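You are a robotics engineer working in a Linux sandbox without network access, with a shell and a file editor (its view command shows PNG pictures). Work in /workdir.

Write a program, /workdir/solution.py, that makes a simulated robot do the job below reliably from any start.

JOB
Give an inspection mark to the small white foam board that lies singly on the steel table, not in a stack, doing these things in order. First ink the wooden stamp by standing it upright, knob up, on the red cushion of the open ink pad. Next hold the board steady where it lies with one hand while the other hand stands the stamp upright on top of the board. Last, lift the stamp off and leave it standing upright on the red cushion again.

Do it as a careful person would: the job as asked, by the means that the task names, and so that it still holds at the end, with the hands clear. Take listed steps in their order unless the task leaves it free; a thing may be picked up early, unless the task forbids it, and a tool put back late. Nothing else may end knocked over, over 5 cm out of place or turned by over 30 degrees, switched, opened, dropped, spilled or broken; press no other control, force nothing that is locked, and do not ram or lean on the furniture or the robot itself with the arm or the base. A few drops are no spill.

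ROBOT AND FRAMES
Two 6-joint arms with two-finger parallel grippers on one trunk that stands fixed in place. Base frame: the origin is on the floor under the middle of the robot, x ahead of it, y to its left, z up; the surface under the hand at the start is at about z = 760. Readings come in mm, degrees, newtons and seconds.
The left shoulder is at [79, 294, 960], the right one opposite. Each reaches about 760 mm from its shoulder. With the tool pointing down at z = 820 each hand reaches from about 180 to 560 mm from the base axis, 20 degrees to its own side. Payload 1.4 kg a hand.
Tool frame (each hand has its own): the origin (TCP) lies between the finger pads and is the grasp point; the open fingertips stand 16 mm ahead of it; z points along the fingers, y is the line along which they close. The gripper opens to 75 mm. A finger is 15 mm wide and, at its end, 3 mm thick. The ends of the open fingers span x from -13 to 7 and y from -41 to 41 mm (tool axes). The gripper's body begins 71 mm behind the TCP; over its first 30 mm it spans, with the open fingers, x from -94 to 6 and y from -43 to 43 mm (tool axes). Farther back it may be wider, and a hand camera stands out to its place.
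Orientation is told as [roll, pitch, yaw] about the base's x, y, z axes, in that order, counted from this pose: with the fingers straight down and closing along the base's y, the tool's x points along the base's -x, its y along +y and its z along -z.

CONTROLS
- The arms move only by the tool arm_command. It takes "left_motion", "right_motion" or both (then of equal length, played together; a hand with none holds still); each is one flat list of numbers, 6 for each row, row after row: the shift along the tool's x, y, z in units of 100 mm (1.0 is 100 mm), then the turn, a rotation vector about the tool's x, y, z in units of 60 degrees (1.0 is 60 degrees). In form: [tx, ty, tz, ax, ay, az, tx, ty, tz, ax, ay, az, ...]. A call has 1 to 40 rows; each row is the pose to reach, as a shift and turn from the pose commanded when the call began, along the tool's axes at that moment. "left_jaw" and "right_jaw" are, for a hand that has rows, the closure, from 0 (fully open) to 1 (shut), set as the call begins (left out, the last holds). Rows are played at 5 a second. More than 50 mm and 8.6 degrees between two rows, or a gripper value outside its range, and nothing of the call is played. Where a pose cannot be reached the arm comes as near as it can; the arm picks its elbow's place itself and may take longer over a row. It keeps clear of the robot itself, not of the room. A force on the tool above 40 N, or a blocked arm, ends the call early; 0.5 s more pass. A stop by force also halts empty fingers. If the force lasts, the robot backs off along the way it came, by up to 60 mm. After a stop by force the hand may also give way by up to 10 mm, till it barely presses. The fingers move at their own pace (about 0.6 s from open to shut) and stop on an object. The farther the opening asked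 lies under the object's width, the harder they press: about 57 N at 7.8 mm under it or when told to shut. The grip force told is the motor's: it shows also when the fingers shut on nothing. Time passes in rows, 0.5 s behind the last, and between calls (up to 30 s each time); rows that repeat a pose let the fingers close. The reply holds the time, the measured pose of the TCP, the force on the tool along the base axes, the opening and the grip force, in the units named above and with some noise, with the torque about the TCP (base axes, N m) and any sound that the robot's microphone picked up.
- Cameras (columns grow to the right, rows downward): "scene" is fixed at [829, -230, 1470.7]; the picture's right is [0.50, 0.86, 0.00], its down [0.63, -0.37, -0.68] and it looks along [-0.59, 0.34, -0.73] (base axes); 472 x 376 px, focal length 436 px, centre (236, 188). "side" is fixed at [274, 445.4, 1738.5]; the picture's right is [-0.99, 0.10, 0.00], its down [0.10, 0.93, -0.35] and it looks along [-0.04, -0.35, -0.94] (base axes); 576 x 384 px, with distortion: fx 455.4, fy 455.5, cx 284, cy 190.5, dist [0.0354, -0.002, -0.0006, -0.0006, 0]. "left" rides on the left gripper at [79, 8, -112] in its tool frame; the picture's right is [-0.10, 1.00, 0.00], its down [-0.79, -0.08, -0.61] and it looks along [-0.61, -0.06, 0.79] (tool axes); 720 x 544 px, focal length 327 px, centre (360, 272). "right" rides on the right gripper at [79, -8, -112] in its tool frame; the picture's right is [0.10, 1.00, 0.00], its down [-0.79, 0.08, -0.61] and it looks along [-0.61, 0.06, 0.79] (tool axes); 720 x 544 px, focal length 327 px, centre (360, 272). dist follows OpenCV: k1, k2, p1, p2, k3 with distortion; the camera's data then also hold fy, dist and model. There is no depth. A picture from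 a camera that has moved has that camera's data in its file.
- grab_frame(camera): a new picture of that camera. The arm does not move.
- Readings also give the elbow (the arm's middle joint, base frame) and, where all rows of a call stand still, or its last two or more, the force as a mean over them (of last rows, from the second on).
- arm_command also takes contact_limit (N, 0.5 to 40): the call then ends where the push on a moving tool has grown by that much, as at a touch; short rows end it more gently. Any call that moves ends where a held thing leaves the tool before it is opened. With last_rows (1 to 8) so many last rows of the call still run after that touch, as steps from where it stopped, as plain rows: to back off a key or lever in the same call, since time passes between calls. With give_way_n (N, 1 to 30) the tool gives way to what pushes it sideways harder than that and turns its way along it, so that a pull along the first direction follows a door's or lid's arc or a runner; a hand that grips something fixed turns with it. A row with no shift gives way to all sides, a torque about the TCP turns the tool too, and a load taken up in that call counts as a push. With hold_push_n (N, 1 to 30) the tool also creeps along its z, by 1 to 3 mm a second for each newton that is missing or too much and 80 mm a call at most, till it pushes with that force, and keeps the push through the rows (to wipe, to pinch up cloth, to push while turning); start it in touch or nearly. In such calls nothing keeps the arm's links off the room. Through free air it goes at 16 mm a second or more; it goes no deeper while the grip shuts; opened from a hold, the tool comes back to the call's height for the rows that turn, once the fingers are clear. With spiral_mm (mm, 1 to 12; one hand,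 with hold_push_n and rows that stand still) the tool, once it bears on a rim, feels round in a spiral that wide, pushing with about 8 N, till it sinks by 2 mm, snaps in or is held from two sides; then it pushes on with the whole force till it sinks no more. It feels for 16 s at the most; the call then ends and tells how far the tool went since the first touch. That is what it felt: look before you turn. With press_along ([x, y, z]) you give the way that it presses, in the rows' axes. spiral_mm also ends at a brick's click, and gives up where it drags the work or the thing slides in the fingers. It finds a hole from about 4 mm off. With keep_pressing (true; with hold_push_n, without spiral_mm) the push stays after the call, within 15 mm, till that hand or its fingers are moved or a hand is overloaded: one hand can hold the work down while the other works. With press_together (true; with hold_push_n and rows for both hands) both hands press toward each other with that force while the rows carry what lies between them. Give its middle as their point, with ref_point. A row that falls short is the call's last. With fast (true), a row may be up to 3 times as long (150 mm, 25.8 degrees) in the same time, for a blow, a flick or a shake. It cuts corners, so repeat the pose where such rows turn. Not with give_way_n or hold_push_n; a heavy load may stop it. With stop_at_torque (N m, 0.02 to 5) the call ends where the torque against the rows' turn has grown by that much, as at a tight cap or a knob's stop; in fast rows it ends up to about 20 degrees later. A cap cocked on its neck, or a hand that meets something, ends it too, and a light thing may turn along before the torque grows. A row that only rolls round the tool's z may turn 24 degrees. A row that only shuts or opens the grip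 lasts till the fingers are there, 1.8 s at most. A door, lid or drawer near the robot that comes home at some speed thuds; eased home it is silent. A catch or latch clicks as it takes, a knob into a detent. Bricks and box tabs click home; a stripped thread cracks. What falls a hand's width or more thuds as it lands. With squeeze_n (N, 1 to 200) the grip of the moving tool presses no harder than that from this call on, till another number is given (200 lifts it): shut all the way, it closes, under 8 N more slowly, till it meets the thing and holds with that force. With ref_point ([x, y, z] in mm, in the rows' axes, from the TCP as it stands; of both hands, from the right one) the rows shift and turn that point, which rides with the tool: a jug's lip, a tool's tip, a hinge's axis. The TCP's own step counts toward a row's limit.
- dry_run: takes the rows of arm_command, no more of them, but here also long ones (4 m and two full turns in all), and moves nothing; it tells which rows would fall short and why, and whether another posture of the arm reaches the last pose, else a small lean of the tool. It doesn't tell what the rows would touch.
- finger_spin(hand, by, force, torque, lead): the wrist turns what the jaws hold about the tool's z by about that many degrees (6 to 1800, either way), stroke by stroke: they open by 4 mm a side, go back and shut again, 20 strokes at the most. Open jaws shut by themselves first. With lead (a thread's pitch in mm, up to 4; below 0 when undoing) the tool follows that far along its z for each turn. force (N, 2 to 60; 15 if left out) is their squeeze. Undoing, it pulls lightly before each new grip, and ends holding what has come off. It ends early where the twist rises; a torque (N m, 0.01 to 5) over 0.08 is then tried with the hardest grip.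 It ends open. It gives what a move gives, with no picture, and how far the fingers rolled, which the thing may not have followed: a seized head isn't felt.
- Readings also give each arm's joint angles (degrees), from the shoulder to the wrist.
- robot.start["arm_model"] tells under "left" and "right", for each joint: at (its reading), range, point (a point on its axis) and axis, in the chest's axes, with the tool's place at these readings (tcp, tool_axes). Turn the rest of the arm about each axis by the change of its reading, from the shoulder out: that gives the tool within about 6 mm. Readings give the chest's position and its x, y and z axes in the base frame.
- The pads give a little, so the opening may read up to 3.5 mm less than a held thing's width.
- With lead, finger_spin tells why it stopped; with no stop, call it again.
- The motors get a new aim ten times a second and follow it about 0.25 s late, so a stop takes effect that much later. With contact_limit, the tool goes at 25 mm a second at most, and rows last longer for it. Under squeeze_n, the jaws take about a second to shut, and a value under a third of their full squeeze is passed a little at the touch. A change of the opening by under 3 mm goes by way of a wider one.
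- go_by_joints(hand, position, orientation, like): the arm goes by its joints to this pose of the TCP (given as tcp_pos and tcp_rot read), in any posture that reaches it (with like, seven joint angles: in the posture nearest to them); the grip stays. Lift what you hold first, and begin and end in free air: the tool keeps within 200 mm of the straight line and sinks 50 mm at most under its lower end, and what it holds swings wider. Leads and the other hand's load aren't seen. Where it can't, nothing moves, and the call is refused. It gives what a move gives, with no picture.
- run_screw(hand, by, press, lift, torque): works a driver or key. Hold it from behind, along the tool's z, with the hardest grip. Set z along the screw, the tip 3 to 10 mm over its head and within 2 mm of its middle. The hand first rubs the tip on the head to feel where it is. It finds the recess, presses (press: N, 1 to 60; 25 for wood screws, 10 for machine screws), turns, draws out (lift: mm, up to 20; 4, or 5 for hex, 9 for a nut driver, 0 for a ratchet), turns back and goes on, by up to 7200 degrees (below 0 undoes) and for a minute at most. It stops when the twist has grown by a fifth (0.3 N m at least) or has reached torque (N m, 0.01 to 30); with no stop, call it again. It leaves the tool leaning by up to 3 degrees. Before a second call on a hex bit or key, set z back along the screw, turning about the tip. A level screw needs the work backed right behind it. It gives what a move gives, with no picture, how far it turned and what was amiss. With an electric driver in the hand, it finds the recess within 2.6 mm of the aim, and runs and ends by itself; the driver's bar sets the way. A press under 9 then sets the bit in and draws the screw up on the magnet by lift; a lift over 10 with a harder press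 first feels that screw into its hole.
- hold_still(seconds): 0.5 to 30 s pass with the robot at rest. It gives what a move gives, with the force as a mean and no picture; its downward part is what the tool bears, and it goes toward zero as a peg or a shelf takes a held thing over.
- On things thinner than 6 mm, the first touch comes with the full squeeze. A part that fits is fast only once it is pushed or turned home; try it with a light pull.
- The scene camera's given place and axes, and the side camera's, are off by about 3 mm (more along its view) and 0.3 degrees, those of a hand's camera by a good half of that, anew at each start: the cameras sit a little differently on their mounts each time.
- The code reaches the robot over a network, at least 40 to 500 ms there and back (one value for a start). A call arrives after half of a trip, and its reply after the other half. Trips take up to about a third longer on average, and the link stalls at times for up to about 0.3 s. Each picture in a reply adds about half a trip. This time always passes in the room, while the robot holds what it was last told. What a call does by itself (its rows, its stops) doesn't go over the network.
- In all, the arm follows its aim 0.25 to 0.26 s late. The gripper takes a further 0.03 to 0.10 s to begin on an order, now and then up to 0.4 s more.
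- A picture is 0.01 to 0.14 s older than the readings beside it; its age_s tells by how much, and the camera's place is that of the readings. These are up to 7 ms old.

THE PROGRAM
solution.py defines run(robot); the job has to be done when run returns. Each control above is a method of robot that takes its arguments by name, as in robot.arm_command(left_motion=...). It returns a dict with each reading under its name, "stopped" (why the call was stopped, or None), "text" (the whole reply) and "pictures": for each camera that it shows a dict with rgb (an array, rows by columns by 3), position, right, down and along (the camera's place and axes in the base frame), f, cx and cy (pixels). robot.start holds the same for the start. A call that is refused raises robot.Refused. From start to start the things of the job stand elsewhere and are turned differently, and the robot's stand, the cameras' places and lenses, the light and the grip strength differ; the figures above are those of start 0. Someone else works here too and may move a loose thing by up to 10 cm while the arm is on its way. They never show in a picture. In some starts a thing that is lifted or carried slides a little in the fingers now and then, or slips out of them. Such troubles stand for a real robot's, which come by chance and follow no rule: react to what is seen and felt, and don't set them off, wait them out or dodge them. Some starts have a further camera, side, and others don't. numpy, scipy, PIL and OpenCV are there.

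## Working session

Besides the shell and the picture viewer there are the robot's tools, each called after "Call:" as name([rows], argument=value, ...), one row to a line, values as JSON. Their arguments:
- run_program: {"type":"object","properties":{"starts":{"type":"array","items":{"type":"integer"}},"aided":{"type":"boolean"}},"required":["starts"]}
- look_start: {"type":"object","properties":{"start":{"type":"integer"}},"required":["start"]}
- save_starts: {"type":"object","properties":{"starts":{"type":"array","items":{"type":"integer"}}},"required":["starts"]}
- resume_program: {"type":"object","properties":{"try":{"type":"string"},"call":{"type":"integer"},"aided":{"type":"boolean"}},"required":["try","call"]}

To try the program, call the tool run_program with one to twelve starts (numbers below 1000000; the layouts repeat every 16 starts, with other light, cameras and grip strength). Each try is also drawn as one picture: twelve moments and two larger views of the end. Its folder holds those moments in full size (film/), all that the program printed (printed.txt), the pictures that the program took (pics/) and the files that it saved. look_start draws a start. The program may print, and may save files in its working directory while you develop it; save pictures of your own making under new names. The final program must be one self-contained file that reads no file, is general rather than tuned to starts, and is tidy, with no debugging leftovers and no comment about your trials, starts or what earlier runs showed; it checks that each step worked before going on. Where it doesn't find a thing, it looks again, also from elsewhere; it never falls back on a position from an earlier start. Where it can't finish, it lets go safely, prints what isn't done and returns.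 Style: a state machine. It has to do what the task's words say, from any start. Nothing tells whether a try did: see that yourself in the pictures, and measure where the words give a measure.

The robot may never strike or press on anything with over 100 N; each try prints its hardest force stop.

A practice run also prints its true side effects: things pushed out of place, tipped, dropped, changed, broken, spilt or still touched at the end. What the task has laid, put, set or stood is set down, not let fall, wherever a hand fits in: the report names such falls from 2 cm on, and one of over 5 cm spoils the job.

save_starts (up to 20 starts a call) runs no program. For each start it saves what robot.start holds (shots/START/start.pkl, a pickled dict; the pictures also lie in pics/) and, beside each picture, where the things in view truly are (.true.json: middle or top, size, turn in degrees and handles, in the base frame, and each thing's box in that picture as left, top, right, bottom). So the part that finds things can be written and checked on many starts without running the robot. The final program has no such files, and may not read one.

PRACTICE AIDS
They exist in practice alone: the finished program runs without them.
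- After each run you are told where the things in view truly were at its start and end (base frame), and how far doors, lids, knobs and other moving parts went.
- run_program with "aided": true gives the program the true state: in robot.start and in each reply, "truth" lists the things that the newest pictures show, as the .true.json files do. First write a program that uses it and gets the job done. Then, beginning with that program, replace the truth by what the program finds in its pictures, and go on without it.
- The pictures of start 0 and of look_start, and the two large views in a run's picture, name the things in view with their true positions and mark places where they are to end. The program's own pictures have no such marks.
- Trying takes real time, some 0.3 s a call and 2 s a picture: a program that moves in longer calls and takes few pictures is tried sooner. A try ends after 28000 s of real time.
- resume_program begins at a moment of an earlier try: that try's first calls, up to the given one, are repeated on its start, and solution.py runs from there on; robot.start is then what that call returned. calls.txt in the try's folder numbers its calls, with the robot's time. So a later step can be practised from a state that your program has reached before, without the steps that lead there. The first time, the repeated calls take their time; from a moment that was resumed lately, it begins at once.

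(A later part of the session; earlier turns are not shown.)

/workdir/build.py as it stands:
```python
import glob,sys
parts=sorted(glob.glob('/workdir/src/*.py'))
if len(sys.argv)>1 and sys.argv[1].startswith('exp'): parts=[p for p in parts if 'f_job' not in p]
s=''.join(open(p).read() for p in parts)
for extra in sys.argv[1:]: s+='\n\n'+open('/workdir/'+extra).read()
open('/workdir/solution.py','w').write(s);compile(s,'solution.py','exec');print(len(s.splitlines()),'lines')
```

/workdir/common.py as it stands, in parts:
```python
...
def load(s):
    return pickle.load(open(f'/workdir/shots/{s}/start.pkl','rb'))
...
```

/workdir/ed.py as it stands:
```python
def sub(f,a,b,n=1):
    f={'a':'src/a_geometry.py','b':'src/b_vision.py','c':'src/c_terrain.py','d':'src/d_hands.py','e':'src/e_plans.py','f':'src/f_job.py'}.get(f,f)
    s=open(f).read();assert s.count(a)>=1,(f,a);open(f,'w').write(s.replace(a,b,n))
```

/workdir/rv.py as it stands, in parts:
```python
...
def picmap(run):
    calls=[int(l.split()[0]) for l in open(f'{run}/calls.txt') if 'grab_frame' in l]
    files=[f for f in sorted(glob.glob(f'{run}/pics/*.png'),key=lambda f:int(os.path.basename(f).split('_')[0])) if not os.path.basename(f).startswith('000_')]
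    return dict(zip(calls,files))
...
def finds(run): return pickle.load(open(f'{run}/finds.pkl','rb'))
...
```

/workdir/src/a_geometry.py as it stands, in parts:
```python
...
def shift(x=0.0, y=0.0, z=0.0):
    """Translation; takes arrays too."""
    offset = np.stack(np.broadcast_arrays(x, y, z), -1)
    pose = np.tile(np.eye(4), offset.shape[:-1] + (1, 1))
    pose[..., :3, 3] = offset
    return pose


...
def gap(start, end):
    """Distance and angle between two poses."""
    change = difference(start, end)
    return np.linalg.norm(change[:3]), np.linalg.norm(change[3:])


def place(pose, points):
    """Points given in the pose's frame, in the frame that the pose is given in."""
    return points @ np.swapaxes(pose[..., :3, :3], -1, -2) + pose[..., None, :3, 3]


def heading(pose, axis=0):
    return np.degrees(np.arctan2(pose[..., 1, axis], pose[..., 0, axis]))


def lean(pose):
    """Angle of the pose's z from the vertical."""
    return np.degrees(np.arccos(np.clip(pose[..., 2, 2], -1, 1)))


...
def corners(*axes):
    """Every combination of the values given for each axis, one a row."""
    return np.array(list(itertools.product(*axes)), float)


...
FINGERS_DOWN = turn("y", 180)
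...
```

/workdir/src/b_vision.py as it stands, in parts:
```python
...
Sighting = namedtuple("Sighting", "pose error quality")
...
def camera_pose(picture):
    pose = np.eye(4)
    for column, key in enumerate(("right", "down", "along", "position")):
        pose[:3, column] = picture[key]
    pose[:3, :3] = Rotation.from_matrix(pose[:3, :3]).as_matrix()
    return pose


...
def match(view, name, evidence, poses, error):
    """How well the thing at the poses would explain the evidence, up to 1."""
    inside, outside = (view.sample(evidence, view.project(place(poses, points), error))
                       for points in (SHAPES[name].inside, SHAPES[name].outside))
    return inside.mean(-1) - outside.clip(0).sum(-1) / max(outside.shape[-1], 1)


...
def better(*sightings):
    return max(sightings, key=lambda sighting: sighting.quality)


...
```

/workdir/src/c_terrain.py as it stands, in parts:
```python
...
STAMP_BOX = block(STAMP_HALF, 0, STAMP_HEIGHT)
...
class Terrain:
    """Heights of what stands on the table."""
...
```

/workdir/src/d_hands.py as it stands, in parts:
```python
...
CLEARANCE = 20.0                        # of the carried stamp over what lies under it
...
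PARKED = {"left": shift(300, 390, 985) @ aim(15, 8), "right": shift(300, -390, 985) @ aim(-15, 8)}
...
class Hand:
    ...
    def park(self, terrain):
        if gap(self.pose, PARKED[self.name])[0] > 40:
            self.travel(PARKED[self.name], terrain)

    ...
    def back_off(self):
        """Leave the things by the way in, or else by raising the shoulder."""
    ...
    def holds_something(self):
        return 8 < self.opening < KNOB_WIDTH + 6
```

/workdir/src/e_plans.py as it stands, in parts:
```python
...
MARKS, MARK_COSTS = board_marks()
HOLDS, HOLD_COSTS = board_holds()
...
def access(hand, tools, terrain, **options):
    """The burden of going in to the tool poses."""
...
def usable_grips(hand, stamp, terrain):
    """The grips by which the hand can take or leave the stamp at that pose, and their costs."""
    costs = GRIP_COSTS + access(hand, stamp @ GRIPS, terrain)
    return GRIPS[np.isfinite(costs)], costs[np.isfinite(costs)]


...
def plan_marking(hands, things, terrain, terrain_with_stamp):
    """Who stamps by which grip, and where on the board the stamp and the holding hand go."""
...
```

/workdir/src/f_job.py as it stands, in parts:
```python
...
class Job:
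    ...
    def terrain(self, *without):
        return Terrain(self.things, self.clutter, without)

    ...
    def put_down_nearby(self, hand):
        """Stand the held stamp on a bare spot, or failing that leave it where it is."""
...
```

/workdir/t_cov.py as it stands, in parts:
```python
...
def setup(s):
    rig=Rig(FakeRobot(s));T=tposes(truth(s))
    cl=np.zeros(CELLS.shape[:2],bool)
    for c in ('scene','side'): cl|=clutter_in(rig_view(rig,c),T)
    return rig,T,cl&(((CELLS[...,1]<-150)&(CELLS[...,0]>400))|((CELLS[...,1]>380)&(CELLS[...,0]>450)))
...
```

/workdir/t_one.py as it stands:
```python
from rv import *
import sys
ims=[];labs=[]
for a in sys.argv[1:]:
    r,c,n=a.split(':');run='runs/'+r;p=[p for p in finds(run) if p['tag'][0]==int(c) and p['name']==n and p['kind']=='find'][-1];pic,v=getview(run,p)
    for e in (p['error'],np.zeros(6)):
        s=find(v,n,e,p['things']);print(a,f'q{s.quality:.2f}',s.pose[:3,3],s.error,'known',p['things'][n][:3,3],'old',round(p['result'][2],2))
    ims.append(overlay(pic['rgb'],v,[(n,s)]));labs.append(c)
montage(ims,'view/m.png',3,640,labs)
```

```bash
cd /workdir && cat > e4.py <<'EOF'
from ed import sub
sub('f','''        for hand in self.hands:
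            if hand.grip is not None and hand.holds_something():
                self.put_down_nearby(hand)
''','''        for hand in self.hands:
            if not hand.parked:
                hand.failures.append(hand.joints)
            if hand.grip is not None and hand.holds_something():
                self.put_down_nearby(hand)
''')
sub('f','''        hand.back_off()
        hand.park(self.terrain())

    def press_on_board''','''        hand.back_off()
        hand.error = np.zeros(6)
        hand.park(self.terrain())

    def press_on_board''')
sub('d','''    def park(self, terrain):
        if gap(self.pose, PARKED[self.name])[0] > 40:
''','''    def park(self, terrain):
        if not self.parked:
''')
sub('d','''    @property
    def stamp(self):''','''    @property
    def parked(self):
        return gap(self.pose, PARKED[self.name])[0] < 40

    @property
    def stamp(self):''')
sub('b','''    return better(*(Sighting(pose, error + change, match(view, name, evidence, pose, error + change)
                             - np.linalg.norm(change) / 100)
                    for change in corners([0], [0], [0], leans, leans, [0])))''','''    return better(*(Sighting(pose, error + change, match(view, name, evidence, pose, error + change)
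                             - np.linalg.norm(change) / 100)
                    for change in corners([0], [0], (-12, 0, 12), leans, leans, [0])))''')
EOF
python e4.py && python build.py && cat dev.py rv.py t_basin.py | head -90; grep -n "find.*pad" runs/022_start3/dbg.txt
```

```text
1602 lines
import glob
for f in sorted(glob.glob('/workdir/src/*.py')): exec(compile(open(f).read(),f,'exec'))
from common import load,truth
from montage import montage
import pickle,time,kin
np.set_printoptions(precision=1,suppress=True,linewidth=170,floatmode='fixed',sign=' ')
def rd(d,h):
    T=np.eye(4);T[:3,:3]=kin.rpy2R(d[h+'_tcp_rot']);T[:3,3]=d[h+'_tcp_pos'];return T
def tposes(t):
    o={}
    if 'stamp' in t: o['stamp']=shift(*t['stamp']['centre'][:2],t['stamp']['foot_top_z'][0])@turn('z',t['stamp']['yaw'])
    if 'pad' in t: o['pad']=shift(*t['pad']['top'])@turn('z',t['pad']['yaw'])
    if 'board' in t: o['board']=shift(*t['board']['centre'][:2],794)@turn('z',t['board']['yaw'])
    return o
def overlay(rgb,view,items,k=1,hid=True):
    im=cv2.resize(np.ascontiguousarray(rgb[...,::-1]),None,fx=k,fy=k,interpolation=cv2.INTER_CUBIC)
    for name,s in items:
        if s is None: continue
        P,n=outline(view,SHAPES[name].face,s.pose,s.error)
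        for u in view.project(place(s.pose,P),s.error): cv2.circle(im,tuple(((u+.5)*k).clip(-5000,5000).astype(int)),1,(0,255,0),-1)
    if hid: cv2.drawContours(im,cv2.findContours(cv2.resize(view.hidden.astype(np.uint8),None,fx=k,fy=k),cv2.RETR_LIST,cv2.CHAIN_APPROX_NONE)[0],-1,(255,0,255),1)
    return im
from dev import *
import json,os
def picmap(run):
    calls=[int(l.split()[0]) for l in open(f'{run}/calls.txt') if 'grab_frame' in l]
    files=[f for f in sorted(glob.glob(f'{run}/pics/*.png'),key=lambda f:int(os.path.basename(f).split('_')[0])) if not os.path.basename(f).startswith('000_')]
    return dict(zip(calls,files))
def getpic(f):
    j=json.load(open(f[:-4]+'.json'));j=j.get('camera',j) if isinstance(j.get('camera'),dict) else j
    j=dict(j);j['rgb']=cv2.imread(f)[...,::-1].copy();return j
def getview(run,p):
    pic=getpic(picmap(run)[p['tag'][0]]);v=View(pic,*p['args'])
    if 'shaded' in p: v.shaded=np.unpackbits(p['shaded'])[:v.hidden.size].reshape(v.hidden.shape)>0
    if 'hidden' in p: v.hidden=np.unpackbits(p['hidden'])[:v.hidden.size].reshape(v.hidden.shape)>0
    return pic,v
def finds(run): return pickle.load(open(f'{run}/finds.pkl','rb'))
def show(run,calls,out='view/m.png',cols=3,w=640):
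    P=finds(run);ims=[]
    for c in calls:
        ps=[p for p in P if p['tag'][0]==c];pic,v=getview(run,ps[-1])
        v.hidden=v.shaded
        ims.append(overlay(pic['rgb'],v,[(p['name'],Sighting(*p['result'])) for p in ps if p['result'][0] is not None]))
    montage(ims,out,cols,w,calls)
if __name__=='__main__':
    import sys
    run=glob.glob(f'runs/{sys.argv[1]}*')[0];cs=[int(x) for x in sys.argv[2:]];show(run,cs,cols=min(3,len(cs)))
import sys,os
os.environ['OMP_NUM_THREADS']='1';os.environ['OPENBLAS_NUM_THREADS']='1'
from rv import *
from multiprocessing import Pool
cv2.setNumThreads(1)
MAG=float(os.environ.get('MAG',6))
def one(run):
    out=[];rng=np.random.default_rng(len(run)+int(run.split('start')[1]))
    for p in finds(run):
        if p['kind']!='find' or p['tag'][1] not in HANDS or p['result'][2]<0.72 or p['name'] not in p['things']: continue
        ref=Sighting(*p['result'])
        if moved(p['things'][p['name']],ref.pose): continue
        pic,v=getview(run,p);cam=nudged(v.tool,ref.error)@v.mount;d=cam[:3,3]-ref.pose[:3,3]
        elev=np.degrees(np.arcsin(d[2]/np.linalg.norm(d)))
        for k in range(2):
            a=rng.uniform(0,2*np.pi);e=ref.error+np.r_[rng.normal(0,3,3),MAG*np.cos(a),MAG*np.sin(a),rng.normal(0,1.5)]
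            t=time.process_time();r=find(v,p['name'],e,p['things']);t=time.process_time()-t
            if r.pose is None: miss=(999,99);mv=True
            else:
                rel=lambda s:np.linalg.inv(s.pose)@nudged(v.tool,s.error)
                miss=gap(rel(ref),rel(r._replace(pose=like(r.pose,ref.pose))));mv=moved(p['things'][p['name']],r.pose)
            out.append((p['name'],run[5:],p['tag'][0],elev,r.quality,miss[0],miss[1],mv,t,ref.quality))
    return out
if __name__=='__main__':
    runs=sorted(sum((glob.glob(f'runs/{p}*') for p in sys.argv[1:]),[]))
    R=sum(Pool(2).map(one,runs,1),[]);pickle.dump(R,open('basin.pkl','wb'))
    for n in ('stamp','pad','board'):
        S=[r for r in R if r[0]==n];A=np.array([r[3:] for r in S],float)
        bad=(A[:,2]>8)|(A[:,1]<0.55)
        print(n,len(A),'elev',np.percentile(A[:,0],[0,10,50]),'q',np.percentile(A[:,1]*100,[0,5,50]),'miss mm',np.percentile(A[:,2],[50,90,99]),'deg',np.percentile(A[:,3],[50,90,99]),'moved',int(A[:,4].sum()),'bad',bad.sum(),'t',A[:,5].mean().round(2))
        for r,b in list(zip(S,bad)):
            if b: print('   ',r[1],r[2],np.array(r[3:],float))
6:[  6 t    8]   find (5, 'scene') pad q0.98 [ 287.3  175.3  774.0] yaw -1 lean 0.1 err  0.0s  | true [289.0, 178.0, 774.0] yaw -1.0 tilt None foot 0
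9:[  6 t    8]   find (6, 'side') pad q0.98 [ 289.2  178.3  774.0] yaw -1 lean 0.1 err  0.0s  | true [289.0, 178.0, 774.0] yaw -1.0 tilt None foot 0
31:[ 25 t   48]   find (24, 'scene') pad q0.98 [ 287.2  175.3  774.0] yaw -1 lean 0.1 err  0.1s  | true [289.0, 178.0, 774.0] yaw -1.0 tilt None foot 0
34:[ 25 t   48]   find (25, 'side') pad q0.98 [ 289.3  178.3  774.0] yaw -1 lean 0.1 err  0.1s  | true [289.0, 178.0, 774.0] yaw -1.0 tilt None foot 0
76:[ 65 t  174]   find (65, 'right') pad q0.72 [ 263.2  213.0  774.0] yaw 179 lean 0.2 err [-0.2 -1.1  4.5 -6.0  5.8  0.3] 0.2s  | true [289.0, 178.0, 774.0] yaw -1.0 tilt None foot 0
78:[ 67 t  176]   find (67, 'right') pad q0.50 [ 299.6  207.0  774.2] yaw -173 lean 0.3 err [-0.2 -1.1 -2.8 -7.2  0.5  0.3] 0.2s  | true [289.0, 178.0, 774.0] yaw -1.0 tilt None foot 0
79:[ 69 t  176]   find (68, 'scene') pad q0.88 [ 287.2  175.4  774.0] yaw 179 lean 0.1 err  0.1s  | true [289.0, 178.0, 774.0] yaw -1.0 tilt None foot 0
80:[ 69 t  176]   find (69, 'side') pad q0.00 None err  0.1s  | true [289.0, 178.0, 774.0] yaw -1.0 tilt None foot 0
82:[ 71 t  179]   find (71, 'right') pad q0.74 [ 260.9  218.7  774.0] yaw 176 lean 0.0 err [-0.2 -1.1  4.2 -6.5  6.8  0.3] 0.2s  | true [289.0, 177.0, 774.0] yaw -1.0 tilt None foot 0
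96:[ 83 t  199]   find (82, 'scene') pad q0.98 [ 287.8  174.8  774.0] yaw 179 lean 0.1 err  0.1s  | true [290.0, 177.0, 774.0] yaw -1.0 tilt None foot 0
99:[ 83 t  199]   find (83, 'side') pad q0.98 [ 289.3  177.9  774.0] yaw 179 lean 0.1 err  0.1s  | true [290.0, 177.0, 774.0] yaw -1.0 tilt None foot 0
112:[ 92 t  220]   find (92, 'left') pad q0.86 [ 290.0  181.5  773.9] yaw -180 lean 0.1 err [-5.8 -6.9  8.3 -4.3 -5.0  0.6] 0.2s  | true [290.0, 177.0, 774.0] yaw -1.0 tilt None foot 0
130:[107 t  260]   find (106, 'scene') pad q0.92 [ 288.0  174.7  773.9] yaw 179 lean 0.0 err  0.0s  | true [290.0, 177.0, 774.0] yaw -1.0 tilt None foot 0
133:[107 t  260]   find (107, 'side') pad q0.95 [ 289.8  177.8  773.9] yaw 179 lean 0.1 err  0.1s  | true [290.0, 177.0, 774.0] yaw -1.0 tilt None foot 0
144:[112 t  281]   find (111, 'scene') pad q0.92 [ 287.9  174.7  773.9] yaw 179 lean 0.0 err  0.1s  | true [290.0, 177.0, 774.0] yaw -1.0 tilt None foot 0
147:[112 t  281]   find (112, 'side') pad q0.95 [ 289.8  177.7  773.9] yaw 179 lean 0.1 err  0.1s  | true [290.0, 177.0, 774.0] yaw -1.0 tilt None foot 0
158:[117 t  303]   find (116, 'scene') pad q0.91 [ 287.6  174.7  773.9] yaw 179 lean 0.0 err  0.0s  | true [290.0, 177.0, 774.0] yaw -1.0 tilt None foot 0
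161:[117 t  303]   find (117, 'side') pad q0.95 [ 289.8  177.8  773.9] yaw 179 lean 0.1 err  0.1s  | true [290.0, 177.0, 774.0] yaw -1.0 tilt None foot 0
172:[122 t  324]   find (121, 'scene') pad q0.92 [ 287.9  174.7  773.9] yaw 179 lean 0.0 err  0.0s  | true [290.0, 177.0, 774.0] yaw -1.0 tilt None foot 0
175:[122 t  324]   find (122, 'side') pad q0.95 [ 289.8  177.8  773.9] yaw 179 lean 0.1 err  0.0s  | true [290.0, 177.0, 774.0] yaw -1.0 tilt None foot 0
```

```bash
cd /workdir && python t_one.py 022_start3:65:pad 022_start3:67:pad 022_start3:71:pad && sed -n 40,125p runs/022_start3/dbg.txt | cut -c1-220
```

```text
022_start3:65:pad q0.84 [ 283.3  185.2  774.4] [  2.6  -5.8 -10.7  -2.2   3.9  -1.5] known [ 288.3  176.8  774.0] old 0.72
022_start3:65:pad q0.84 [ 283.4  186.0  774.3] [  2.7  -5.2 -11.0  -1.7   3.9  -1.7] known [ 288.3  176.8  774.0] old 0.72
022_start3:67:pad q0.45 [ 263.9  211.2  774.1] [-0.6 -0.1  3.0 -7.7  6.6  0.9] known [ 263.2  213.0  774.0] old 0.5
022_start3:67:pad q0.38 [ 268.9  215.1  774.0] [-3.2 -1.2  1.9  1.0  2.9 -2.2] known [ 263.2  213.0  774.0] old 0.5
022_start3:71:pad q0.79 [ 284.0  183.6  774.5] [  1.6  -5.7 -12.5  -2.5   4.4  -1.2] known [ 287.2  175.4  774.0] old 0.74
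022_start3:71:pad q0.82 [ 284.4  184.5  774.3] [  1.6  -5.1 -12.8  -1.7   4.2  -1.3] known [ 287.2  175.4  774.0] old 0.74
[ 29 t   70] == fetch
[ 31 t   88]     r travel [ 0.2  0.6  0.8  0.0 -0.1  0.1] q [-20.0  -3.0 106.0  67.0   1.0  -5.0]
[ 32 t   90]     l set_opening 62.0 62.5 0.1
[ 33 t   94]     l travel [ 2.2 -1.8  0.6 -0.4 -0.4 -0.1] q [-27.0  28.0  97.0  62.0 -11.0 -78.0]
[ 34 t   94]   find (34, 'left') stamp q0.96 [ 338.7   58.7  776.1] yaw -134 lean 89.7 err [-5.5 -0.9  5.2 -2.3 -4.2  1.5] 0.2s  | true [314.0, 75.0, 776.0] yaw 45.0 tilt 91 foot 759.0
[ 36 t   97]   find (36, 'left') stamp q0.86 [ 338.6   57.2  776.1] yaw -134 lean 90.0 err [-5.5 -0.1  2.9 -2.9 -4.1  1.7] 2.7s  | true [314.0, 75.0, 776.0] yaw 45.0 tilt 91 foot 759.0
[ 37 t  101]     l glide [ 0.2  0.3  0.1 -0.0  0.1 -0.1] lag [-0.2  0.3 -0.4  0.2  0.3 -0.5] F [-3.9, 3.3, 0.3]
[ 37 t  101]     l settle [ 0.2  0.3  0.1 -0.0  0.1 -0.1]
[ 38 t  104]     l set_opening 0 19.2 38.7
[ 39 t  106]     l glide [ 0.2  0.4 -2.8  0.2  0.2  0.0] lag [-0.1 -1.0 -0.3  0.4  0.1 -0.1] F [-0.1, 1.1, -2.9]
[ 40 t  106]   held (40, 'left') q0.87 [ 338.1   58.7  793.9] yaw -134 lean 89.6 d [-0.6  1.0  0.7 -1.1  1.2 -0.1]  | true [314.0, 76.0, 793.0] yaw 45.0 tilt 91 foot 776.0
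[ 40 t  106] == stop_over
[ 43 t  118]   held (43, 'left') q0.83 [ 244.9   19.0  794.3] yaw 60 lean 90.4 d [-0.9  0.1 -0.3 -0.8  0.3  0.2]  | true [271.0, -17.0, 785.0] yaw -121.0 tilt 92 foot 765.0
[ 44 t  120]     l glide [ 0.2  1.2 -0.2 -0.0 -0.0 -0.0] lag [-0.3  0.6  0.1 -0.2  0.3 -0.2] F [1.2, -3.5, -0.2]
[ 44 t  120]     l settle [ 0.2  1.2 -0.2 -0.0 -0.0 -0.0]
[ 45 t  122]     l touch_down [ 0.3  0.3 10.3  0.5 -1.3 -0.3] F [-3.2, 3.6, 9.2]
[ 46 t  122]   held (46, 'left') q0.82 [ 247.4   19.5  785.5] yaw 60 lean 88.9 d [ 0.0 -0.4 -0.3 -0.2 -0.2  0.1]  | true [272.0, -16.0, 778.0] yaw -121.0 tilt 91 foot 759.0
[ 48 t  126]     l set_opening 62.0 61.3 0.0
[ 49 t  126]   held (49, 'left') q0.82 [ 246.5   19.3  784.7] yaw 59 lean 89.9 d [-1.0 -1.0 -1.6  3.1 -0.7 -0.6]  | true [272.0, -17.0, 776.0] yaw -122.0 tilt 91 foot 759.0
[ 49 t  126] == fetch
[ 52 t  139]     l travel [-0.4 -0.1  1.6  0.3  0.0  0.1] q [ 17.0   2.0  99.0  74.0   4.0   4.0]
[ 52 t  139]     r set_opening 62.0 61.7 0.0
[ 53 t  143]     r travel [-0.0 -0.4 -0.1 -0.1 -0.1 -0.0] q [ 26.0  52.0  72.0  77.0  30.0  51.0]
[ 54 t  143]   find (54, 'right') stamp q0.95 [ 224.4    3.1  775.9] yaw 62 lean 90.2 err [ 0.0  0.0  3.7 -2.0  2.7 -0.0] 0.5s  | true [272.0, -17.0, 776.0] yaw -122.0 tilt 91 foot 759.0
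[ 54 t  143] == fetch
[ 54 t  143]     r set_opening 62.0 61.7 0.0
[ 55 t  155]     r travel [-1.3  0.2 -1.7 -0.1  0.4 -0.2] q [ 26.0  47.0  82.0  71.0  30.0  48.0]
[ 56 t  155]   find (56, 'right') stamp q0.94 [ 225.2    3.0  776.0] yaw 62 lean 90.1 err [-0.5  0.1  5.2 -2.9  1.9  0.0] 0.2s  | true [272.0, -17.0, 776.0] yaw -122.0 tilt 91 foot 759.0
[ 58 t  157]   find (58, 'right') stamp q0.96 [ 224.7    5.1  776.0] yaw 62 lean 90.1 err [-0.2 -1.1  6.1 -3.6  1.1  0.3] 0.2s  | true [272.0, -17.0, 776.0] yaw -122.0 tilt 91 foot 759.0
[ 59 t  159]     r glide [ 0.1 -0.2 -0.6 -0.1 -0.1  0.2] lag [ 0.1  0.5 -0.3  0.1  0.6 -0.2] F [-3.5, -1.9, 1.9]
[ 59 t  159]     r settle [ 0.1 -0.2 -0.6 -0.1 -0.1  0.2]
[ 60 t  162]     r set_opening 0 28.5 38.9
[ 61 t  163]     r glide [ 0.9  0.5 -2.5  0.2 -0.3 -0.0] lag [ 0.2 -0.8 -0.3  0.8  0.3 -0.1] F [2.7, 1.0, -3.3]
[ 62 t  163]   held (62, 'right') q0.94 [ 225.5    5.3  793.1] yaw 62 lean 89.8 d [-0.1 -0.4 -0.2  0.0 -0.0 -0.0]  | true [272.0, -17.0, 792.0] yaw -122.0 tilt 91 foot 775.0
[ 62 t  163] == ink
[ 65 t  174]   held (65, 'right') q0.86 [ 287.1  173.6  793.0] yaw 179 lean 1.5 d [ 0.0 -0.8  1.3 -1.0  0.0  0.1]  | true [293.0, 160.0, 817.0] yaw -4.0 tilt 4 foot 776.0
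[ 65 t  174]   find (65, 'right') pad q0.72 [ 263.2  213.0  774.0] yaw 179 lean 0.2 err [-0.2 -1.1  4.5 -6.0  5.8  0.3] 0.2s  | true [289.0, 178.0, 774.0] yaw -1.0 tilt None foot 0
[ 67 t  176]   held (67, 'right') q0.85 [ 262.9  211.5  791.5] yaw 179 lean 0.8 d [ 0.1  0.7  0.1  0.0  0.0  0.1]  | true [272.0, 198.0, 815.0] yaw -4.0 tilt 5 foot 775.0
[ 67 t  176]   find (67, 'right') pad q0.50 [ 299.6  207.0  774.2] yaw -173 lean 0.3 err [-0.2 -1.1 -2.8 -7.2  0.5  0.3] 0.2s  | true [289.0, 178.0, 774.0] yaw -1.0 tilt None foot 0
[ 69 t  176]   find (68, 'scene') pad q0.88 [ 287.2  175.4  774.0] yaw 179 lean 0.1 err  0.1s  | true [289.0, 178.0, 774.0] yaw -1.0 tilt None foot 0
[ 69 t  176]   find (69, 'side') pad q0.00 None err  0.1s  | true [289.0, 178.0, 774.0] yaw -1.0 tilt None foot 0
[ 71 t  179]   held (71, 'right') q0.84 [ 287.9  173.9  790.7] yaw 178 lean 0.6 d [ 0.0 -1.4 -0.6 -0.3  0.1 -0.1]  | true [293.0, 162.0, 815.0] yaw -4.0 tilt 5 foot 774.0
[ 71 t  179]   find (71, 'right') pad q0.74 [ 260.9  218.7  774.0] yaw 176 lean 0.0 err [-0.2 -1.1  4.2 -6.5  6.8  0.3] 0.2s  | true [289.0, 177.0, 774.0] yaw -1.0 tilt None foot 0
[ 71 t  179] !! SETBACK ink the pad is not where it was
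[ 71 t  179] == recover
[ 73 t  182]   held (73, 'right') q0.86 [ 370.7   90.1  777.7] yaw 150 lean 0.2 d [ 0.3  1.5  0.7  0.6 -0.3  0.2]  | true [373.0, 82.0, 803.0] yaw -32.0 tilt 8 foot 763.0
[ 74 t  184]     r glide [-0.1  0.1  1.9  0.3 -0.2 -0.1] lag [-0.2  0.8  0.1 -0.3  0.0  0.1] F [0.2, 0.6, 3.0]
[ 74 t  184]     r settle [-0.1  0.1  1.9  0.3 -0.2 -0.1]
[ 75 t  186]     r touch_down [ 4.5  7.6 11.6  3.0 -2.1  0.2] F [-2.0, -1.6, 4.6]
[ 76 t  186]   held (76, 'right') q0.81 [ 370.9   90.1  771.9] yaw 151 lean 7.6 d [ -5.8 -10.9  -0.2  -9.8   5.4   0.5]  | true [376.0, 86.0, 798.0] yaw -32.0 tilt 0 foot 760.0
[ 78 t  190]     r set_opening 62.0 62.4 0.1
[ 79 t  190]   held (79, 'right') q0.85 [ 370.8   90.2  773.5] yaw 151 lean 7.7 d [-0.1 -0.9  0.1 -0.3 -0.1 -0.2]  | true [376.0, 86.0, 798.0] yaw -32.0 tilt 0 foot 760.0
[ 79 t  190] == survey
[ 79 t  190]     r set_opening 62.0 62.4 0.1
[ 81 t  199]     r travel [-0.8  1.1  1.0  0.1 -0.2  0.6] q [-25.0  -5.0 105.0  68.0  10.0  -9.0]
[ 83 t  199]   find (82, 'scene') board q0.98 [554.3 -15.3 794.1] yaw 165 lean 0.1 err  0.1s  | true [555.0, -12.0, 777.0] yaw -15.0 tilt 0 foot 760.0
[ 83 t  199]   find (82, 'scene') pad q0.98 [ 287.8  174.8  774.0] yaw 179 lean 0.1 err  0.1s  | true [290.0, 177.0, 774.0] yaw -1.0 tilt None foot 0
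[ 83 t  199]   find (82, 'scene') stamp q0.84 [ 375.1   82.8  760.0] yaw 152 lean 0.1 err  1.5s  | true [376.0, 86.0, 798.0] yaw -32.0 tilt 0 foot 760.0
[ 83 t  199]   find (83, 'side') board q0.99 [553.6 -11.1 794.1] yaw 165 lean 0.1 err  0.1s  | true [555.0, -12.0, 777.0] yaw -15.0 tilt 0 foot 760.0
[ 83 t  199]   find (83, 'side') pad q0.98 [ 289.3  177.9  774.0] yaw 179 lean 0.1 err  0.1s  | true [290.0, 177.0, 774.0] yaw -1.0 tilt None foot 0
[ 83 t  199]   find (83, 'side') stamp q0.90 [ 377.0   86.9  760.0] yaw 150 lean 0.0 err  0.1s  | true [376.0, 86.0, 798.0] yaw -32.0 tilt 0 foot 760.0
[ 83 t  199] == fetch
[ 83 t  199]     l set_opening 62.0 61.5 0.1
[ 84 t  208]     l travel [ 0.9 -0.4  1.4 -0.2 -0.4 -0.2] q [-29.0  21.0  94.0  56.0 -15.0  50.0]
[ 85 t  208]   find (85, 'left') stamp q0.96 [ 375.3   92.0  759.7] yaw 151 lean 0.3 err [-5.1 -4.1  6.6 -4.4 -4.1  2.5] 0.3s  | true [376.0, 86.0, 798.0] yaw -32.0 tilt 0 foot 760.0
[ 87 t  211]   find (87, 'left') stamp q0.95 [ 375.3   91.8  760.0] yaw 151 lean 0.0 err [-5.0 -4.0  6.9 -4.3 -4.1  2.5] 0.2s  | true [376.0, 86.0, 798.0] yaw -32.0 tilt 0 foot 760.0
[ 87 t  211]     l settle [-0.3  0.4  0.2 -0.0  0.1  0.1]
[ 88 t  215]     l set_opening 0 27.0 39.2
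[ 89 t  217]     l glide [-1.0  0.2 -1.1  0.3  0.2 -0.1] lag [-0.2 -0.9 -0.4  0.1  0.2 -0.3] F [-0.3, 1.1, -2.8]
[ 90 t  217]   held (90, 'left') q0.86 [ 374.2   92.4  778.9] yaw 150 lean 0.6 d [ 0.2  0.2  0.1 -0.2  0.4 -0.2]  | true [375.0, 87.0, 817.0] yaw -32.0 tilt 1 foot 778.0
[ 90 t  217] == ink
[ 92 t  220]   held (92, 'left') q0.86 [ 289.8  178.3  795.5] yaw 179 lean 0.4 d [-0.3  0.3  0.3  0.1  0.1  0.0]  | true [290.0, 170.0, 834.0] yaw -4.0 tilt 1 foot 795.0
[ 92 t  220]   find (92, 'left') pad q0.86 [ 290.0  181.5  773.9] yaw -180 lean 0.1 err [-5.8 -6.9  8.3 -4.3 -5.0  0.6] 0.2s  | true [290.0, 177.0, 774.0] yaw -1.0 tilt None foot 0
[ 93 t  221]     l glide [-1.9  1.6 -1.9  0.3  0.6 -0.2] lag [ 0.1  0.2  0.3 -0.6 -0.3 -0.6] F [-0.3, 0.0, 1.2]
[ 94 t  222]     l glide [-0.7 -0.5  0.2 -0.3 -0.0  0.2] lag [-0.2 -0.4 -0.3 -0.3  0.1 -0.1] F [2.8, -0.5, -2.4]
[ 94 t  222]     l settle [-0.7 -0.5  0.2 -0.3 -0.0  0.2]
[ 95 t  225]     l touch_down [-0.6  0.4  1.7  0.3  0.3  0.0] F [-2.6, 1.9, 10.0]
[ 96 t  225]   held (96, 'left') q0.83 [ 289.1  182.7  776.3] yaw -180 lean 0.1 d [ 0.0  0.6  0.7 -0.4 -0.2  0.2]  | true [291.0, 178.0, 813.0] yaw -1.0 tilt 1 foot 774.0
[ 98 t  229]     l set_opening 62.0 62.2 0.0
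[ 99 t  229]   held (99, 'left') q0.96 [ 290.0  181.5  775.2] yaw -179 lean 1.0 d [ 0.4 -0.8 -1.0 -0.4 -0.6  0.2]  | true [291.0, 178.0, 812.0] yaw -1.0 tilt 0 foot 774.0
[ 99 t  229] == hold
[101 t  242]     l travel [ 0.2  0.6 -0.2  0.0  0.2 -0.0] q [  18.0    4.0  101.0   71.0    5.0    4.0]
[102 t  244]     r set_opening 75.0 75.0 0.0
[103 t  252]     r travel [ 4.1  1.1  4.1 -0.2 -1.2  0.1] q [  7.0  63.0  42.0  57.0  55.0 -77.0]
[104 t  252]   find (104, 'right') board q0.42 [312.8 -29.7 794.0] yaw -105 lean 0.0 err [-0.2 -1.1 -9.2 -6.1  5.8  0.3] 0.3s  | true [555.0, -12.0, 777.0] yaw -15.0 tilt 0 foot 760.0
[104 t  252] !! SETBACK hold the board is not where it was
```

View /workdir/view/m.png

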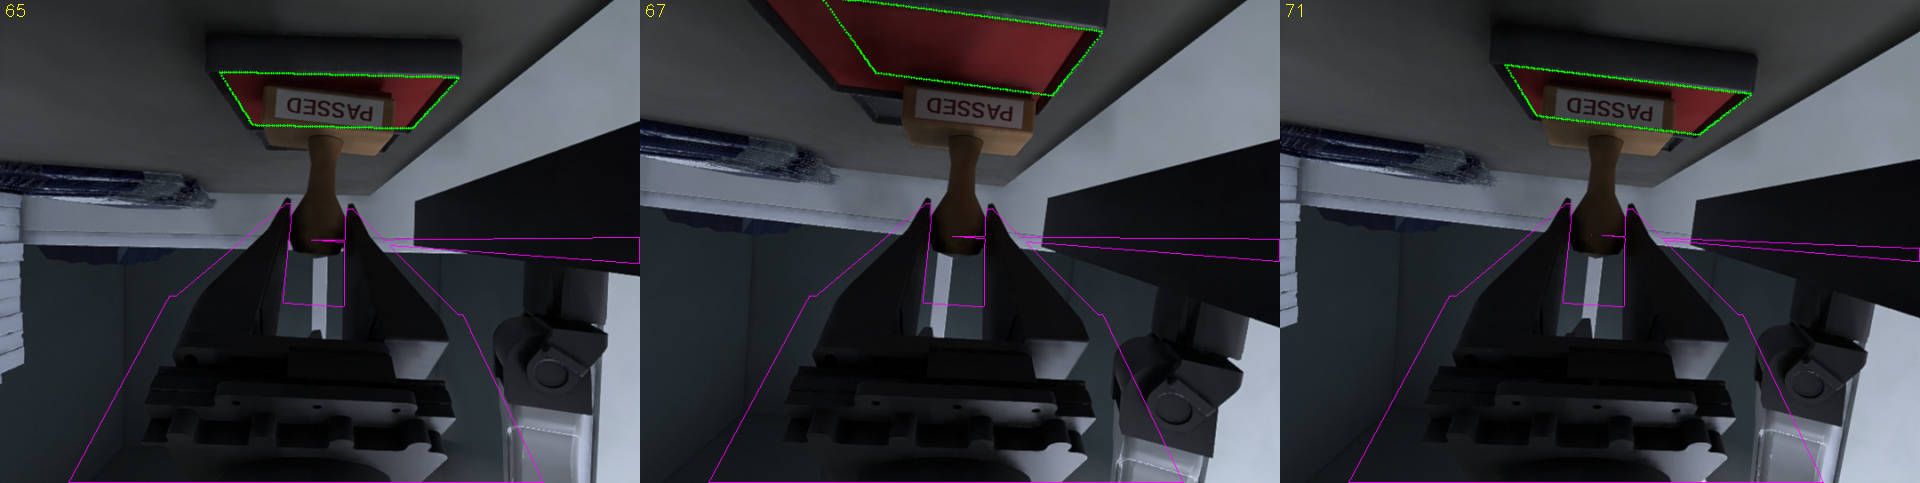

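```bash
cd /workdir && cat > t_clear.py <<'EOF'
from rv import *
import sys
rows=[]
for run in sorted(sum((glob.glob(f'runs/{p}*') for p in sys.argv[1:]),[])):
    prev=None
    for p in finds(run):
        if p['kind']!='held' or 'stamp' not in p['truth'] or p['result'][0] is None: continue
        T=p['result'][0];est=place(T,STAMP_BOX)[:,2].min();tr=p['truth']['stamp']['foot_top_z'][0]
        j=json.load(open(picmap(run)[p['tag'][0]][:-4]+'.json'));j=j.get('camera',j) if isinstance(j.get('camera'),dict) else j
        tool=camera_pose(j)@np.linalg.inv(p['args'][1])
        if prev is not None and prev[0]==p['tag'][1] and gap(prev[1],tool)[0]>45 and p['tag'][0]-prev[3]<6:
            rows.append((run[5:],p['tag'][0],*gap(prev[1],tool),tr-est,tr-est-prev[2],lean(tool@FINGERS_DOWN)))
        prev=(p['tag'][1],tool,tr-est,p['tag'][0])
A=np.array([r[2:] for r in rows])
for lo,hi in((0,20),(20,45),(45,80),(80,120),(120,181)):
    S=A[(A[:,1]>=lo)&(A[:,1]<hi)]
    if len(S): print(lo,hi,len(S),'true-est',np.percentile(S[:,2],[0,10,50,90,100]),'change',np.percentile(S[:,3],[0,10,50,90,100]))
for r in sorted(rows,key=lambda r:r[4])[:14]: print(r[0],r[1],np.array(r[2:]))
EOF
python t_clear.py 012 013 014 017 019 020 022
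```

```text
0 20 38 true-est [-5.0 -2.7 -0.9  1.2  8.5] change [-5.5 -3.4  0.2  2.9 10.4]
20 45 46 true-est [-14.6  -3.3  -0.6   2.0   2.6] change [-4.2 -2.5  0.6  3.6  4.5]
45 80 22 true-est [-15.8  -3.8  -1.2   2.8   4.8] change [-5.4 -1.4  0.1  4.1  5.6]
80 120 20 true-est [-14.4  -9.8   0.1   2.4   2.6] change [-12.9  -7.6   0.7   3.9   4.6]
120 181 7 true-est [-16.3 -13.9   1.9   8.0   8.1] change [-14.4 -12.5   2.9  10.0  10.4]
022_start3 65 [203.0 135.5 -16.3 -14.4  56.1]
022_start13 110 [124.0  65.6 -15.8  -1.5  62.5]
022_start3 73 [116.4  28.6 -14.6   1.9  62.9]
022_start13 108 [273.1 101.6 -14.4 -11.1  58.9]
020_start3 124 [238.9  95.7 -12.3 -12.9  53.1]
022_start3 43 [ 59.6 165.7 -12.3 -11.2  14.8]
022_start6 136 [ 45.2 104.5  -9.5  -7.2  66.7]
013_start7 56 [242.8  64.9  -6.6  -5.4  48.5]
013_start10 17 [333.4 122.3  -5.2  -4.0  20.4]
014_start14 63 [403.1  18.8  -5.0  -3.8  51.6]
013_start14 17 [434.7  33.9  -4.8  -4.2  32.9]
013_start14 48 [404.4  19.4  -4.5  -3.9  51.8]
014_start14 17 [437.0  32.1  -4.0  -3.5  31.6]
013_start15 48 [364.4  96.0  -3.9  -3.1  45.9]
```

```bash
cd /workdir && python t_plan.py > /tmp/plan_before.txt; cat > e5.py <<'EOF'
from ed import sub
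sub('e','''    return shift(z=ground + CLEARANCE - boxes[..., 2].min(1)) @ poses
''','''    clearance = CLEARANCE + angle / 15      # the hand's error changes as it turns
    return shift(z=ground + clearance - boxes[..., 2].min(1)) @ poses
''')
sub('e','np.where(room > 12, ((38 - room)','np.where(room > 20, ((38 - room)')
sub('e','path[::3], standoff','path[::-2], standoff')
EOF
python e5.py; python t_plan.py > /tmp/plan_after.txt; cut -c1-200 /tmp/plan_before.txt; echo; cut -c1-200 /tmp/plan_after.txt
```

```text
0 l c0.3 [-129.0   30.0]->[-52.0] 0.1s | l 2.1 [-83.0  45.0] [24.0 -8.0] hold [-58.0  33.0] [-78.0   0.0  -0.0  -0.0] room 33.0 4.0s
1 l c0.1 [-65.0  30.0]->[ 41.0] 0.1s | l 2.7 [-12.0  30.0] [-24.0  -8.0] hold [ 58.0  33.0] [ 108.0   40.0    0.0   40.0] room 34.0 2.5s
2 l c0.1 [-70.0  30.0]->[ 15.0] 0.1s | l 2.0 [  5.0  20.0] [ 24.0   8.0] hold [-58.0  33.0] [ 110.0   40.0    0.0   40.0] room 36.0 2.6s
3 l c0.0 [-7.0 20.0]->[-41.0] 0.1s | l 3.6 [-55.0  38.0] [-24.0   8.0] hold [ 58.0 -33.0] [ 75.0  40.0   0.0 -40.0] room 31.0 5.4s
4 r c0.4 [ 59.0  38.0]->[ 39.0] 0.1s | l 3.8 [-44.0  38.0] [ 24.0   8.0] hold [-58.0 -33.0] [ 56.0  50.0   0.0 -50.0] room 28.0 3.0s
5 l c0.0 [-26.0  20.0]->[-50.0] 0.1s | l 2.7 [-89.0  38.0] [ 24.0   8.0] hold [-58.0 -33.0] [ 86.0  40.0   0.0 -40.0] room 32.0 4.6s
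6 l c0.0 [-89.0  20.0]->[-48.0] 0.1s | l 1.9 [-58.0  30.0] [-24.0  -8.0] hold [ 58.0 -33.0] [ 117.0   40.0    0.0   40.0] room 36.0 10.4s
7 l c0.0 [-43.0  20.0]->[ 39.0] 0.1s | l 1.4 [-45.0  45.0] [-24.0  -8.0] hold [ 58.0  33.0] [ 30.0  10.0   0.0 -10.0] room 38.0 7.3s
8 l c0.0 [-85.0  20.0]->[ 35.0] 0.1s | l 2.2 [-49.0  38.0] [24.0 -8.0] hold [-58.0  33.0] [ 96.0  40.0   0.0 -40.0] room 36.0 7.8s
9 l c0.0 [-39.0  20.0]->[-34.0] 0.1s | l 2.2 [-73.0  38.0] [24.0 -8.0] hold [-58.0  33.0] [ 72.0  40.0   0.0 -40.0] room 36.0 3.4s
10 r c0.0 [-28.0  20.0]->[ 96.0] 0.1s | r 2.9 [ 43.0  38.0] [ 24.0   8.0] hold [-58.0 -33.0] [-62.0  40.0   0.0 -40.0] room 28.0 4.1s
11 l c0.5 [-75.0  38.0]->[ 52.0] 0.1s | l 1.5 [-55.0  45.0] [-24.0   8.0] hold [ 58.0 -33.0] [ 20.0  10.0   0.0 -10.0] room 34.0 4.4s
12 l c0.0 [-104.0   20.0]->[-29.0] 0.1s | l 1.4 [-61.0  45.0] [24.0 -8.0] hold [-58.0  33.0] [ 19.0  10.0   0.0 -10.0] room 38.0 2.9s
13 l c0.0 [-22.0  20.0]->[-26.0] 0.1s | l 2.2 [-60.0  45.0] [24.0 -8.0] hold [-58.0  33.0] [ 50.0  30.0   0.0 -30.0] room 33.0 2.5s
14 r c0.1 [-39.0  30.0]->[ 102.0] 0.1s | l 4.0 [-90.0  52.0] [-24.0  -8.0] hold [ 58.0  33.0] [ 80.0  30.0   0.0 -30.0] room 39.0 3.4s
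15 l c0.1 [-51.0  30.0]->[-59.0] 0.1s | l 1.8 [-74.0  38.0] [-24.0  -8.0] hold [ 58.0  33.0] [  1.0  10.0   0.0 -10.0] room 28.0 0.6s

0 l c0.3 [-129.0   30.0]->[-52.0] 0.1s | l 2.0 [-73.0  45.0] [ 24.0   8.0] hold [-58.0  33.0] [72.0  0.0  0.0 -0.0] room 31.0 3.5s
1 l c0.1 [-65.0  30.0]->[ 41.0] 0.1s | l 3.5 [-62.0  30.0] [-24.0  -8.0] hold [ 58.0  33.0] [ 48.0  50.0   0.0 -50.0] room 27.0 3.5s
2 l c0.1 [-70.0  30.0]->[ 15.0] 0.1s | l 2.3 [-95.0  30.0] [ 24.0   8.0] hold [-58.0  33.0] [ 110.0   40.0    0.0   40.0] room 33.0 3.4s
3 l c0.0 [-7.0 20.0]->[-41.0] 0.1s | l 3.6 [-55.0  38.0] [-24.0   8.0] hold [ 58.0 -33.0] [ 75.0  40.0   0.0 -40.0] room 31.0 2.9s
4 r c0.4 [ 59.0  38.0]->[ 39.0] 0.0s | l 3.8 [-44.0  38.0] [ 24.0   8.0] hold [-58.0 -33.0] [ 56.0  50.0   0.0 -50.0] room 28.0 1.7s
5 l c0.0 [-26.0  20.0]->[-50.0] 0.1s | l 2.7 [-89.0  38.0] [ 24.0   8.0] hold [-58.0 -33.0] [ 86.0  40.0   0.0 -40.0] room 32.0 3.4s
6 l c0.0 [-89.0  20.0]->[-48.0] 0.1s | l 1.9 [-58.0  30.0] [-24.0  -8.0] hold [ 58.0 -33.0] [ 117.0   40.0    0.0   40.0] room 36.0 7.5s
7 l c0.0 [-43.0  20.0]->[ 39.0] 0.1s | l 2.1 [-45.0  38.0] [ 0.0 -8.0] hold [ 58.0  33.0] [ 120.0   40.0    0.0   40.0] room 34.0 7.5s
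8 l c0.0 [-85.0  20.0]->[ 35.0] 0.1s | l 2.2 [-49.0  38.0] [24.0 -8.0] hold [-58.0  33.0] [ 96.0  40.0   0.0 -40.0] room 36.0 5.9s
9 l c0.0 [-39.0  20.0]->[-34.0] 0.1s | l 2.2 [-73.0  38.0] [24.0 -8.0] hold [-58.0  33.0] [ 72.0  40.0   0.0 -40.0] room 36.0 2.4s
10 r c0.0 [-28.0  20.0]->[ 96.0] 0.0s | r 2.9 [ 43.0  38.0] [ 24.0   8.0] hold [-58.0 -33.0] [-62.0  40.0   0.0 -40.0] room 28.0 2.7s
11 l c0.5 [-75.0  38.0]->[ 52.0] 0.1s | l 1.6 [-55.0  45.0] [-24.0   8.0] hold [ 58.0 -33.0] [ 20.0  10.0   0.0 -10.0] room 34.0 3.7s
12 l c0.0 [-104.0   20.0]->[-29.0] 0.0s | l 2.0 [-71.0  38.0] [ 0.0 -8.0] hold [-58.0  33.0] [ 109.0   40.0    0.0   40.0] room 35.0 3.1s
13 l c0.0 [-22.0  20.0]->[-26.0] 0.0s | l 2.2 [-60.0  45.0] [24.0 -8.0] hold [-58.0  33.0] [ 50.0  30.0   0.0 -30.0] room 33.0 1.7s
14 r c0.1 [-39.0  30.0]->[ 102.0] 0.0s | l 4.1 [-90.0  52.0] [-24.0  -8.0] hold [ 58.0  33.0] [ 80.0  30.0   0.0 -30.0] room 39.0 3.2s
15 l c0.1 [-51.0  30.0]->[-59.0] 0.0s | l 1.8 [-74.0  45.0] [-24.0  -8.0] hold [ 58.0  33.0] [  1.0  10.0   0.0 -10.0] room 38.0 0.6s
```

```bash
cd /workdir && time python t_cov.py board 2>&1 | sort -n
```

```text
0 [538 -60]l3/1s [ 490   22]l2/3s [ 396   22]l2/7s [348 -60]l2/6s -- --
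1 [ 626   86]l4/1s [ 578  168]l3/3s [ 484  168]l3/4s [ 436   86]l3/6s [ 483    4]l3/5s [ 578    4]l4/2s
2 [ 596   18]l3/1s [ 548  100]l3/3s -- [ 406   18]l2/5s [453 -64]l1/2s [548 -64]l2/1s
3 [650 -12]l6/1s [ 602   70]l4/2s [ 508   70]l3/6s [460 -12]l3/8s [507 -94]l3/6s [602 -94]l5/3s
4 [ 696   16]l7/0s [ 648   98]l5/1s [ 554   98]l3/3s [ 506   16]l3/6s [554 -66]l3/3s [648 -66]l6/1s
5 [570 -54]l5/2s [ 522   28]l3/3s [ 428   28]l2/7s [380 -54]l3/9s [ 427 -136]l2/2s [ 522 -136]l4/3s
6 [ 437    8]l2/7s [ 390   90]l2/8s -- [ 247    8]l2/8s [294 -74]l2/9s [390 -74]l2/7s
7 [ 463   63]l3/9s -- -- [ 273   63]l2/7s [320 -19]l1/9s [416 -19]l2/7s
8 [ 544   26]l3/5s [ 496  108]l3/6s -- [ 354   26]l2/11s [401 -56]l2/9s [496 -56]l2/4s
9 [631 -35]l4/1s [ 584   47]l3/5s [ 488   47]l3/7s -- [ 488 -117]l2/6s [ 584 -117]l3/3s
10 [ 666   50]r11/2s [ 618  132]r6/4s [ 524  132]r2/6s -- [524 -32]r3/7s [618 -32]r4/2s
11 [ 516   15]l2/3s [ 468   97]l3/6s -- [ 326   15]l1/8s [373 -67]l2/7s [468 -67]l2/3s
12 [541 -55]l2/2s [ 494   27]l2/5s [ 398   27]l2/9s [351 -55]l1/7s [ 398 -137]l1/4s [ 494 -137]l2/2s
13 [645  -4]l4/2s [ 598   78]l3/4s [ 502   78]l2/4s [455  -4]l2/6s [502 -86]l2/2s [598 -86]l3/3s
14 [ 626 -106]FAIL [578 -24]r5/4s [484 -24]l3/6s [ 436 -106]l3/7s -- --
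15 [ 591 -132]l4/1s [544 -50]l2/2s [448 -50]l2/4s [ 401 -132]l2/4s -- --
real	3m15.309s
user	6m12.058s
sys	0m0.907s
```

```bash
cd /workdir && cat > t_cov3.py <<'EOF'
from t_cov import *
import t_cov,dev
rig,T,cl=setup(14);B=T['board'];T['stamp']=T['pad'];print(T['pad'][:3,3],B[:3,3],heading(B))
for dx,dy in((95,0),(70,0),(50,0),(80,50),(80,-50)):
    T['board']=shift(dx,dy)@B;ter=Terrain(T,cl,['stamp']);t2=Terrain(T,cl)
    for st in rig.hands:
        grips,gc=usable_grips(st,T['stamp'],ter);tools=T['board']@MARKS[:,None]@grips
        costs=gc+access(st,tools,ter)+MARK_COSTS[:,None]
        hc=HOLD_COSTS+access(st.other,T['board']@HOLDS,t2,opening=0,touching=4)
        print(dx,dy,st.name,len(grips),np.isfinite(costs).sum(),costs.min(initial=99).round(1),np.isfinite(hc).sum(),hc.min().round(1))
    try: m=plan_marking(rig.hands,T,ter,t2);print('  ',m.cost)
    except Setback: print('  FAIL')
EOF
python t_cov3.py
```

```text
[ 262.0  211.0  774.0] [ 531.0 -106.0  794.0] -100.0
95 0 left 321 1 7.8 706 0.4
95 0 right 99 485 0.4 139 1.5
  FAIL
70 0 left 321 12 3.0 902 0.3
70 0 right 99 625 0.1 224 1.3
   9.575426741920882
50 0 left 321 29 2.2 1079 0.2
50 0 right 99 701 0.1 310 1.1
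   7.875010244385757
80 50 left 321 48 2.0 689 0.4
80 50 right 99 472 0.4 341 1.1
   7.951849979264876
80 -50 left 321 0 99.0 931 0.3
80 -50 right 99 635 0.1 83 2.0
  FAIL
```

```bash
cd /workdir && sed -i 's/np.where(room > 20, ((38/np.where(room > 10, ((38/' src/e_plans.py && python t_cov3.py | grep -v "left\|right"; sed -i 's/np.where(room > 10, ((38/np.where(room > 20, ((38/' src/e_plans.py; grep -h -A3 "== hold" runs/01[2347]*/dbg.txt | head -0; python - <<'EOF'
import glob,re,numpy as np
for f in sorted(glob.glob('/workdir/runs/0*/dbg.txt')):
    P={}
    for l in open(f):
        m=re.search(r"find .*\) (board|pad) q.*\| true \[([-\d.]+), ([-\d.]+), [-\d.]+\] yaw ([-\d.]+)",l)
        if m: P.setdefault(m[1],[]).append([float(x) for x in m.groups()[1:]])
    for n,p in P.items():
        p=np.array(p);d=p[-1]-p[0]
        if np.hypot(*d[:2])>12: print(f.split('/')[-2],n,p[0],d,np.hypot(*d[:2]).round())
EOF
```

```text
[ 262.0  211.0  774.0] [ 531.0 -106.0  794.0] -100.0
  FAIL
   9.575426741920882
   7.875010244385757
   7.951849979264876
  FAIL
012_start0 board [443. -60. 117.] [-11.  88.  -1.] 89.0
012_start3 board [555. -12. -15.] [-85.  34.   1.] 92.0
013_start16 board [443. -60. 117.] [31. 80. -2.] 86.0
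013_start7 board [368.  63. -75.] [-10. -87.  -1.] 88.0
017_start20 board [601.  16.  56.] [50. 64.  2.] 81.0
017_start23 board [368.  63. -75.] [  4. -58.   0.] 58.0
018_start11 board [421.  15. -25.] [16. 67.  2.] 69.0
022_start9 board [536. -35. 147.] [-54.  17.   3.] 57.0
```

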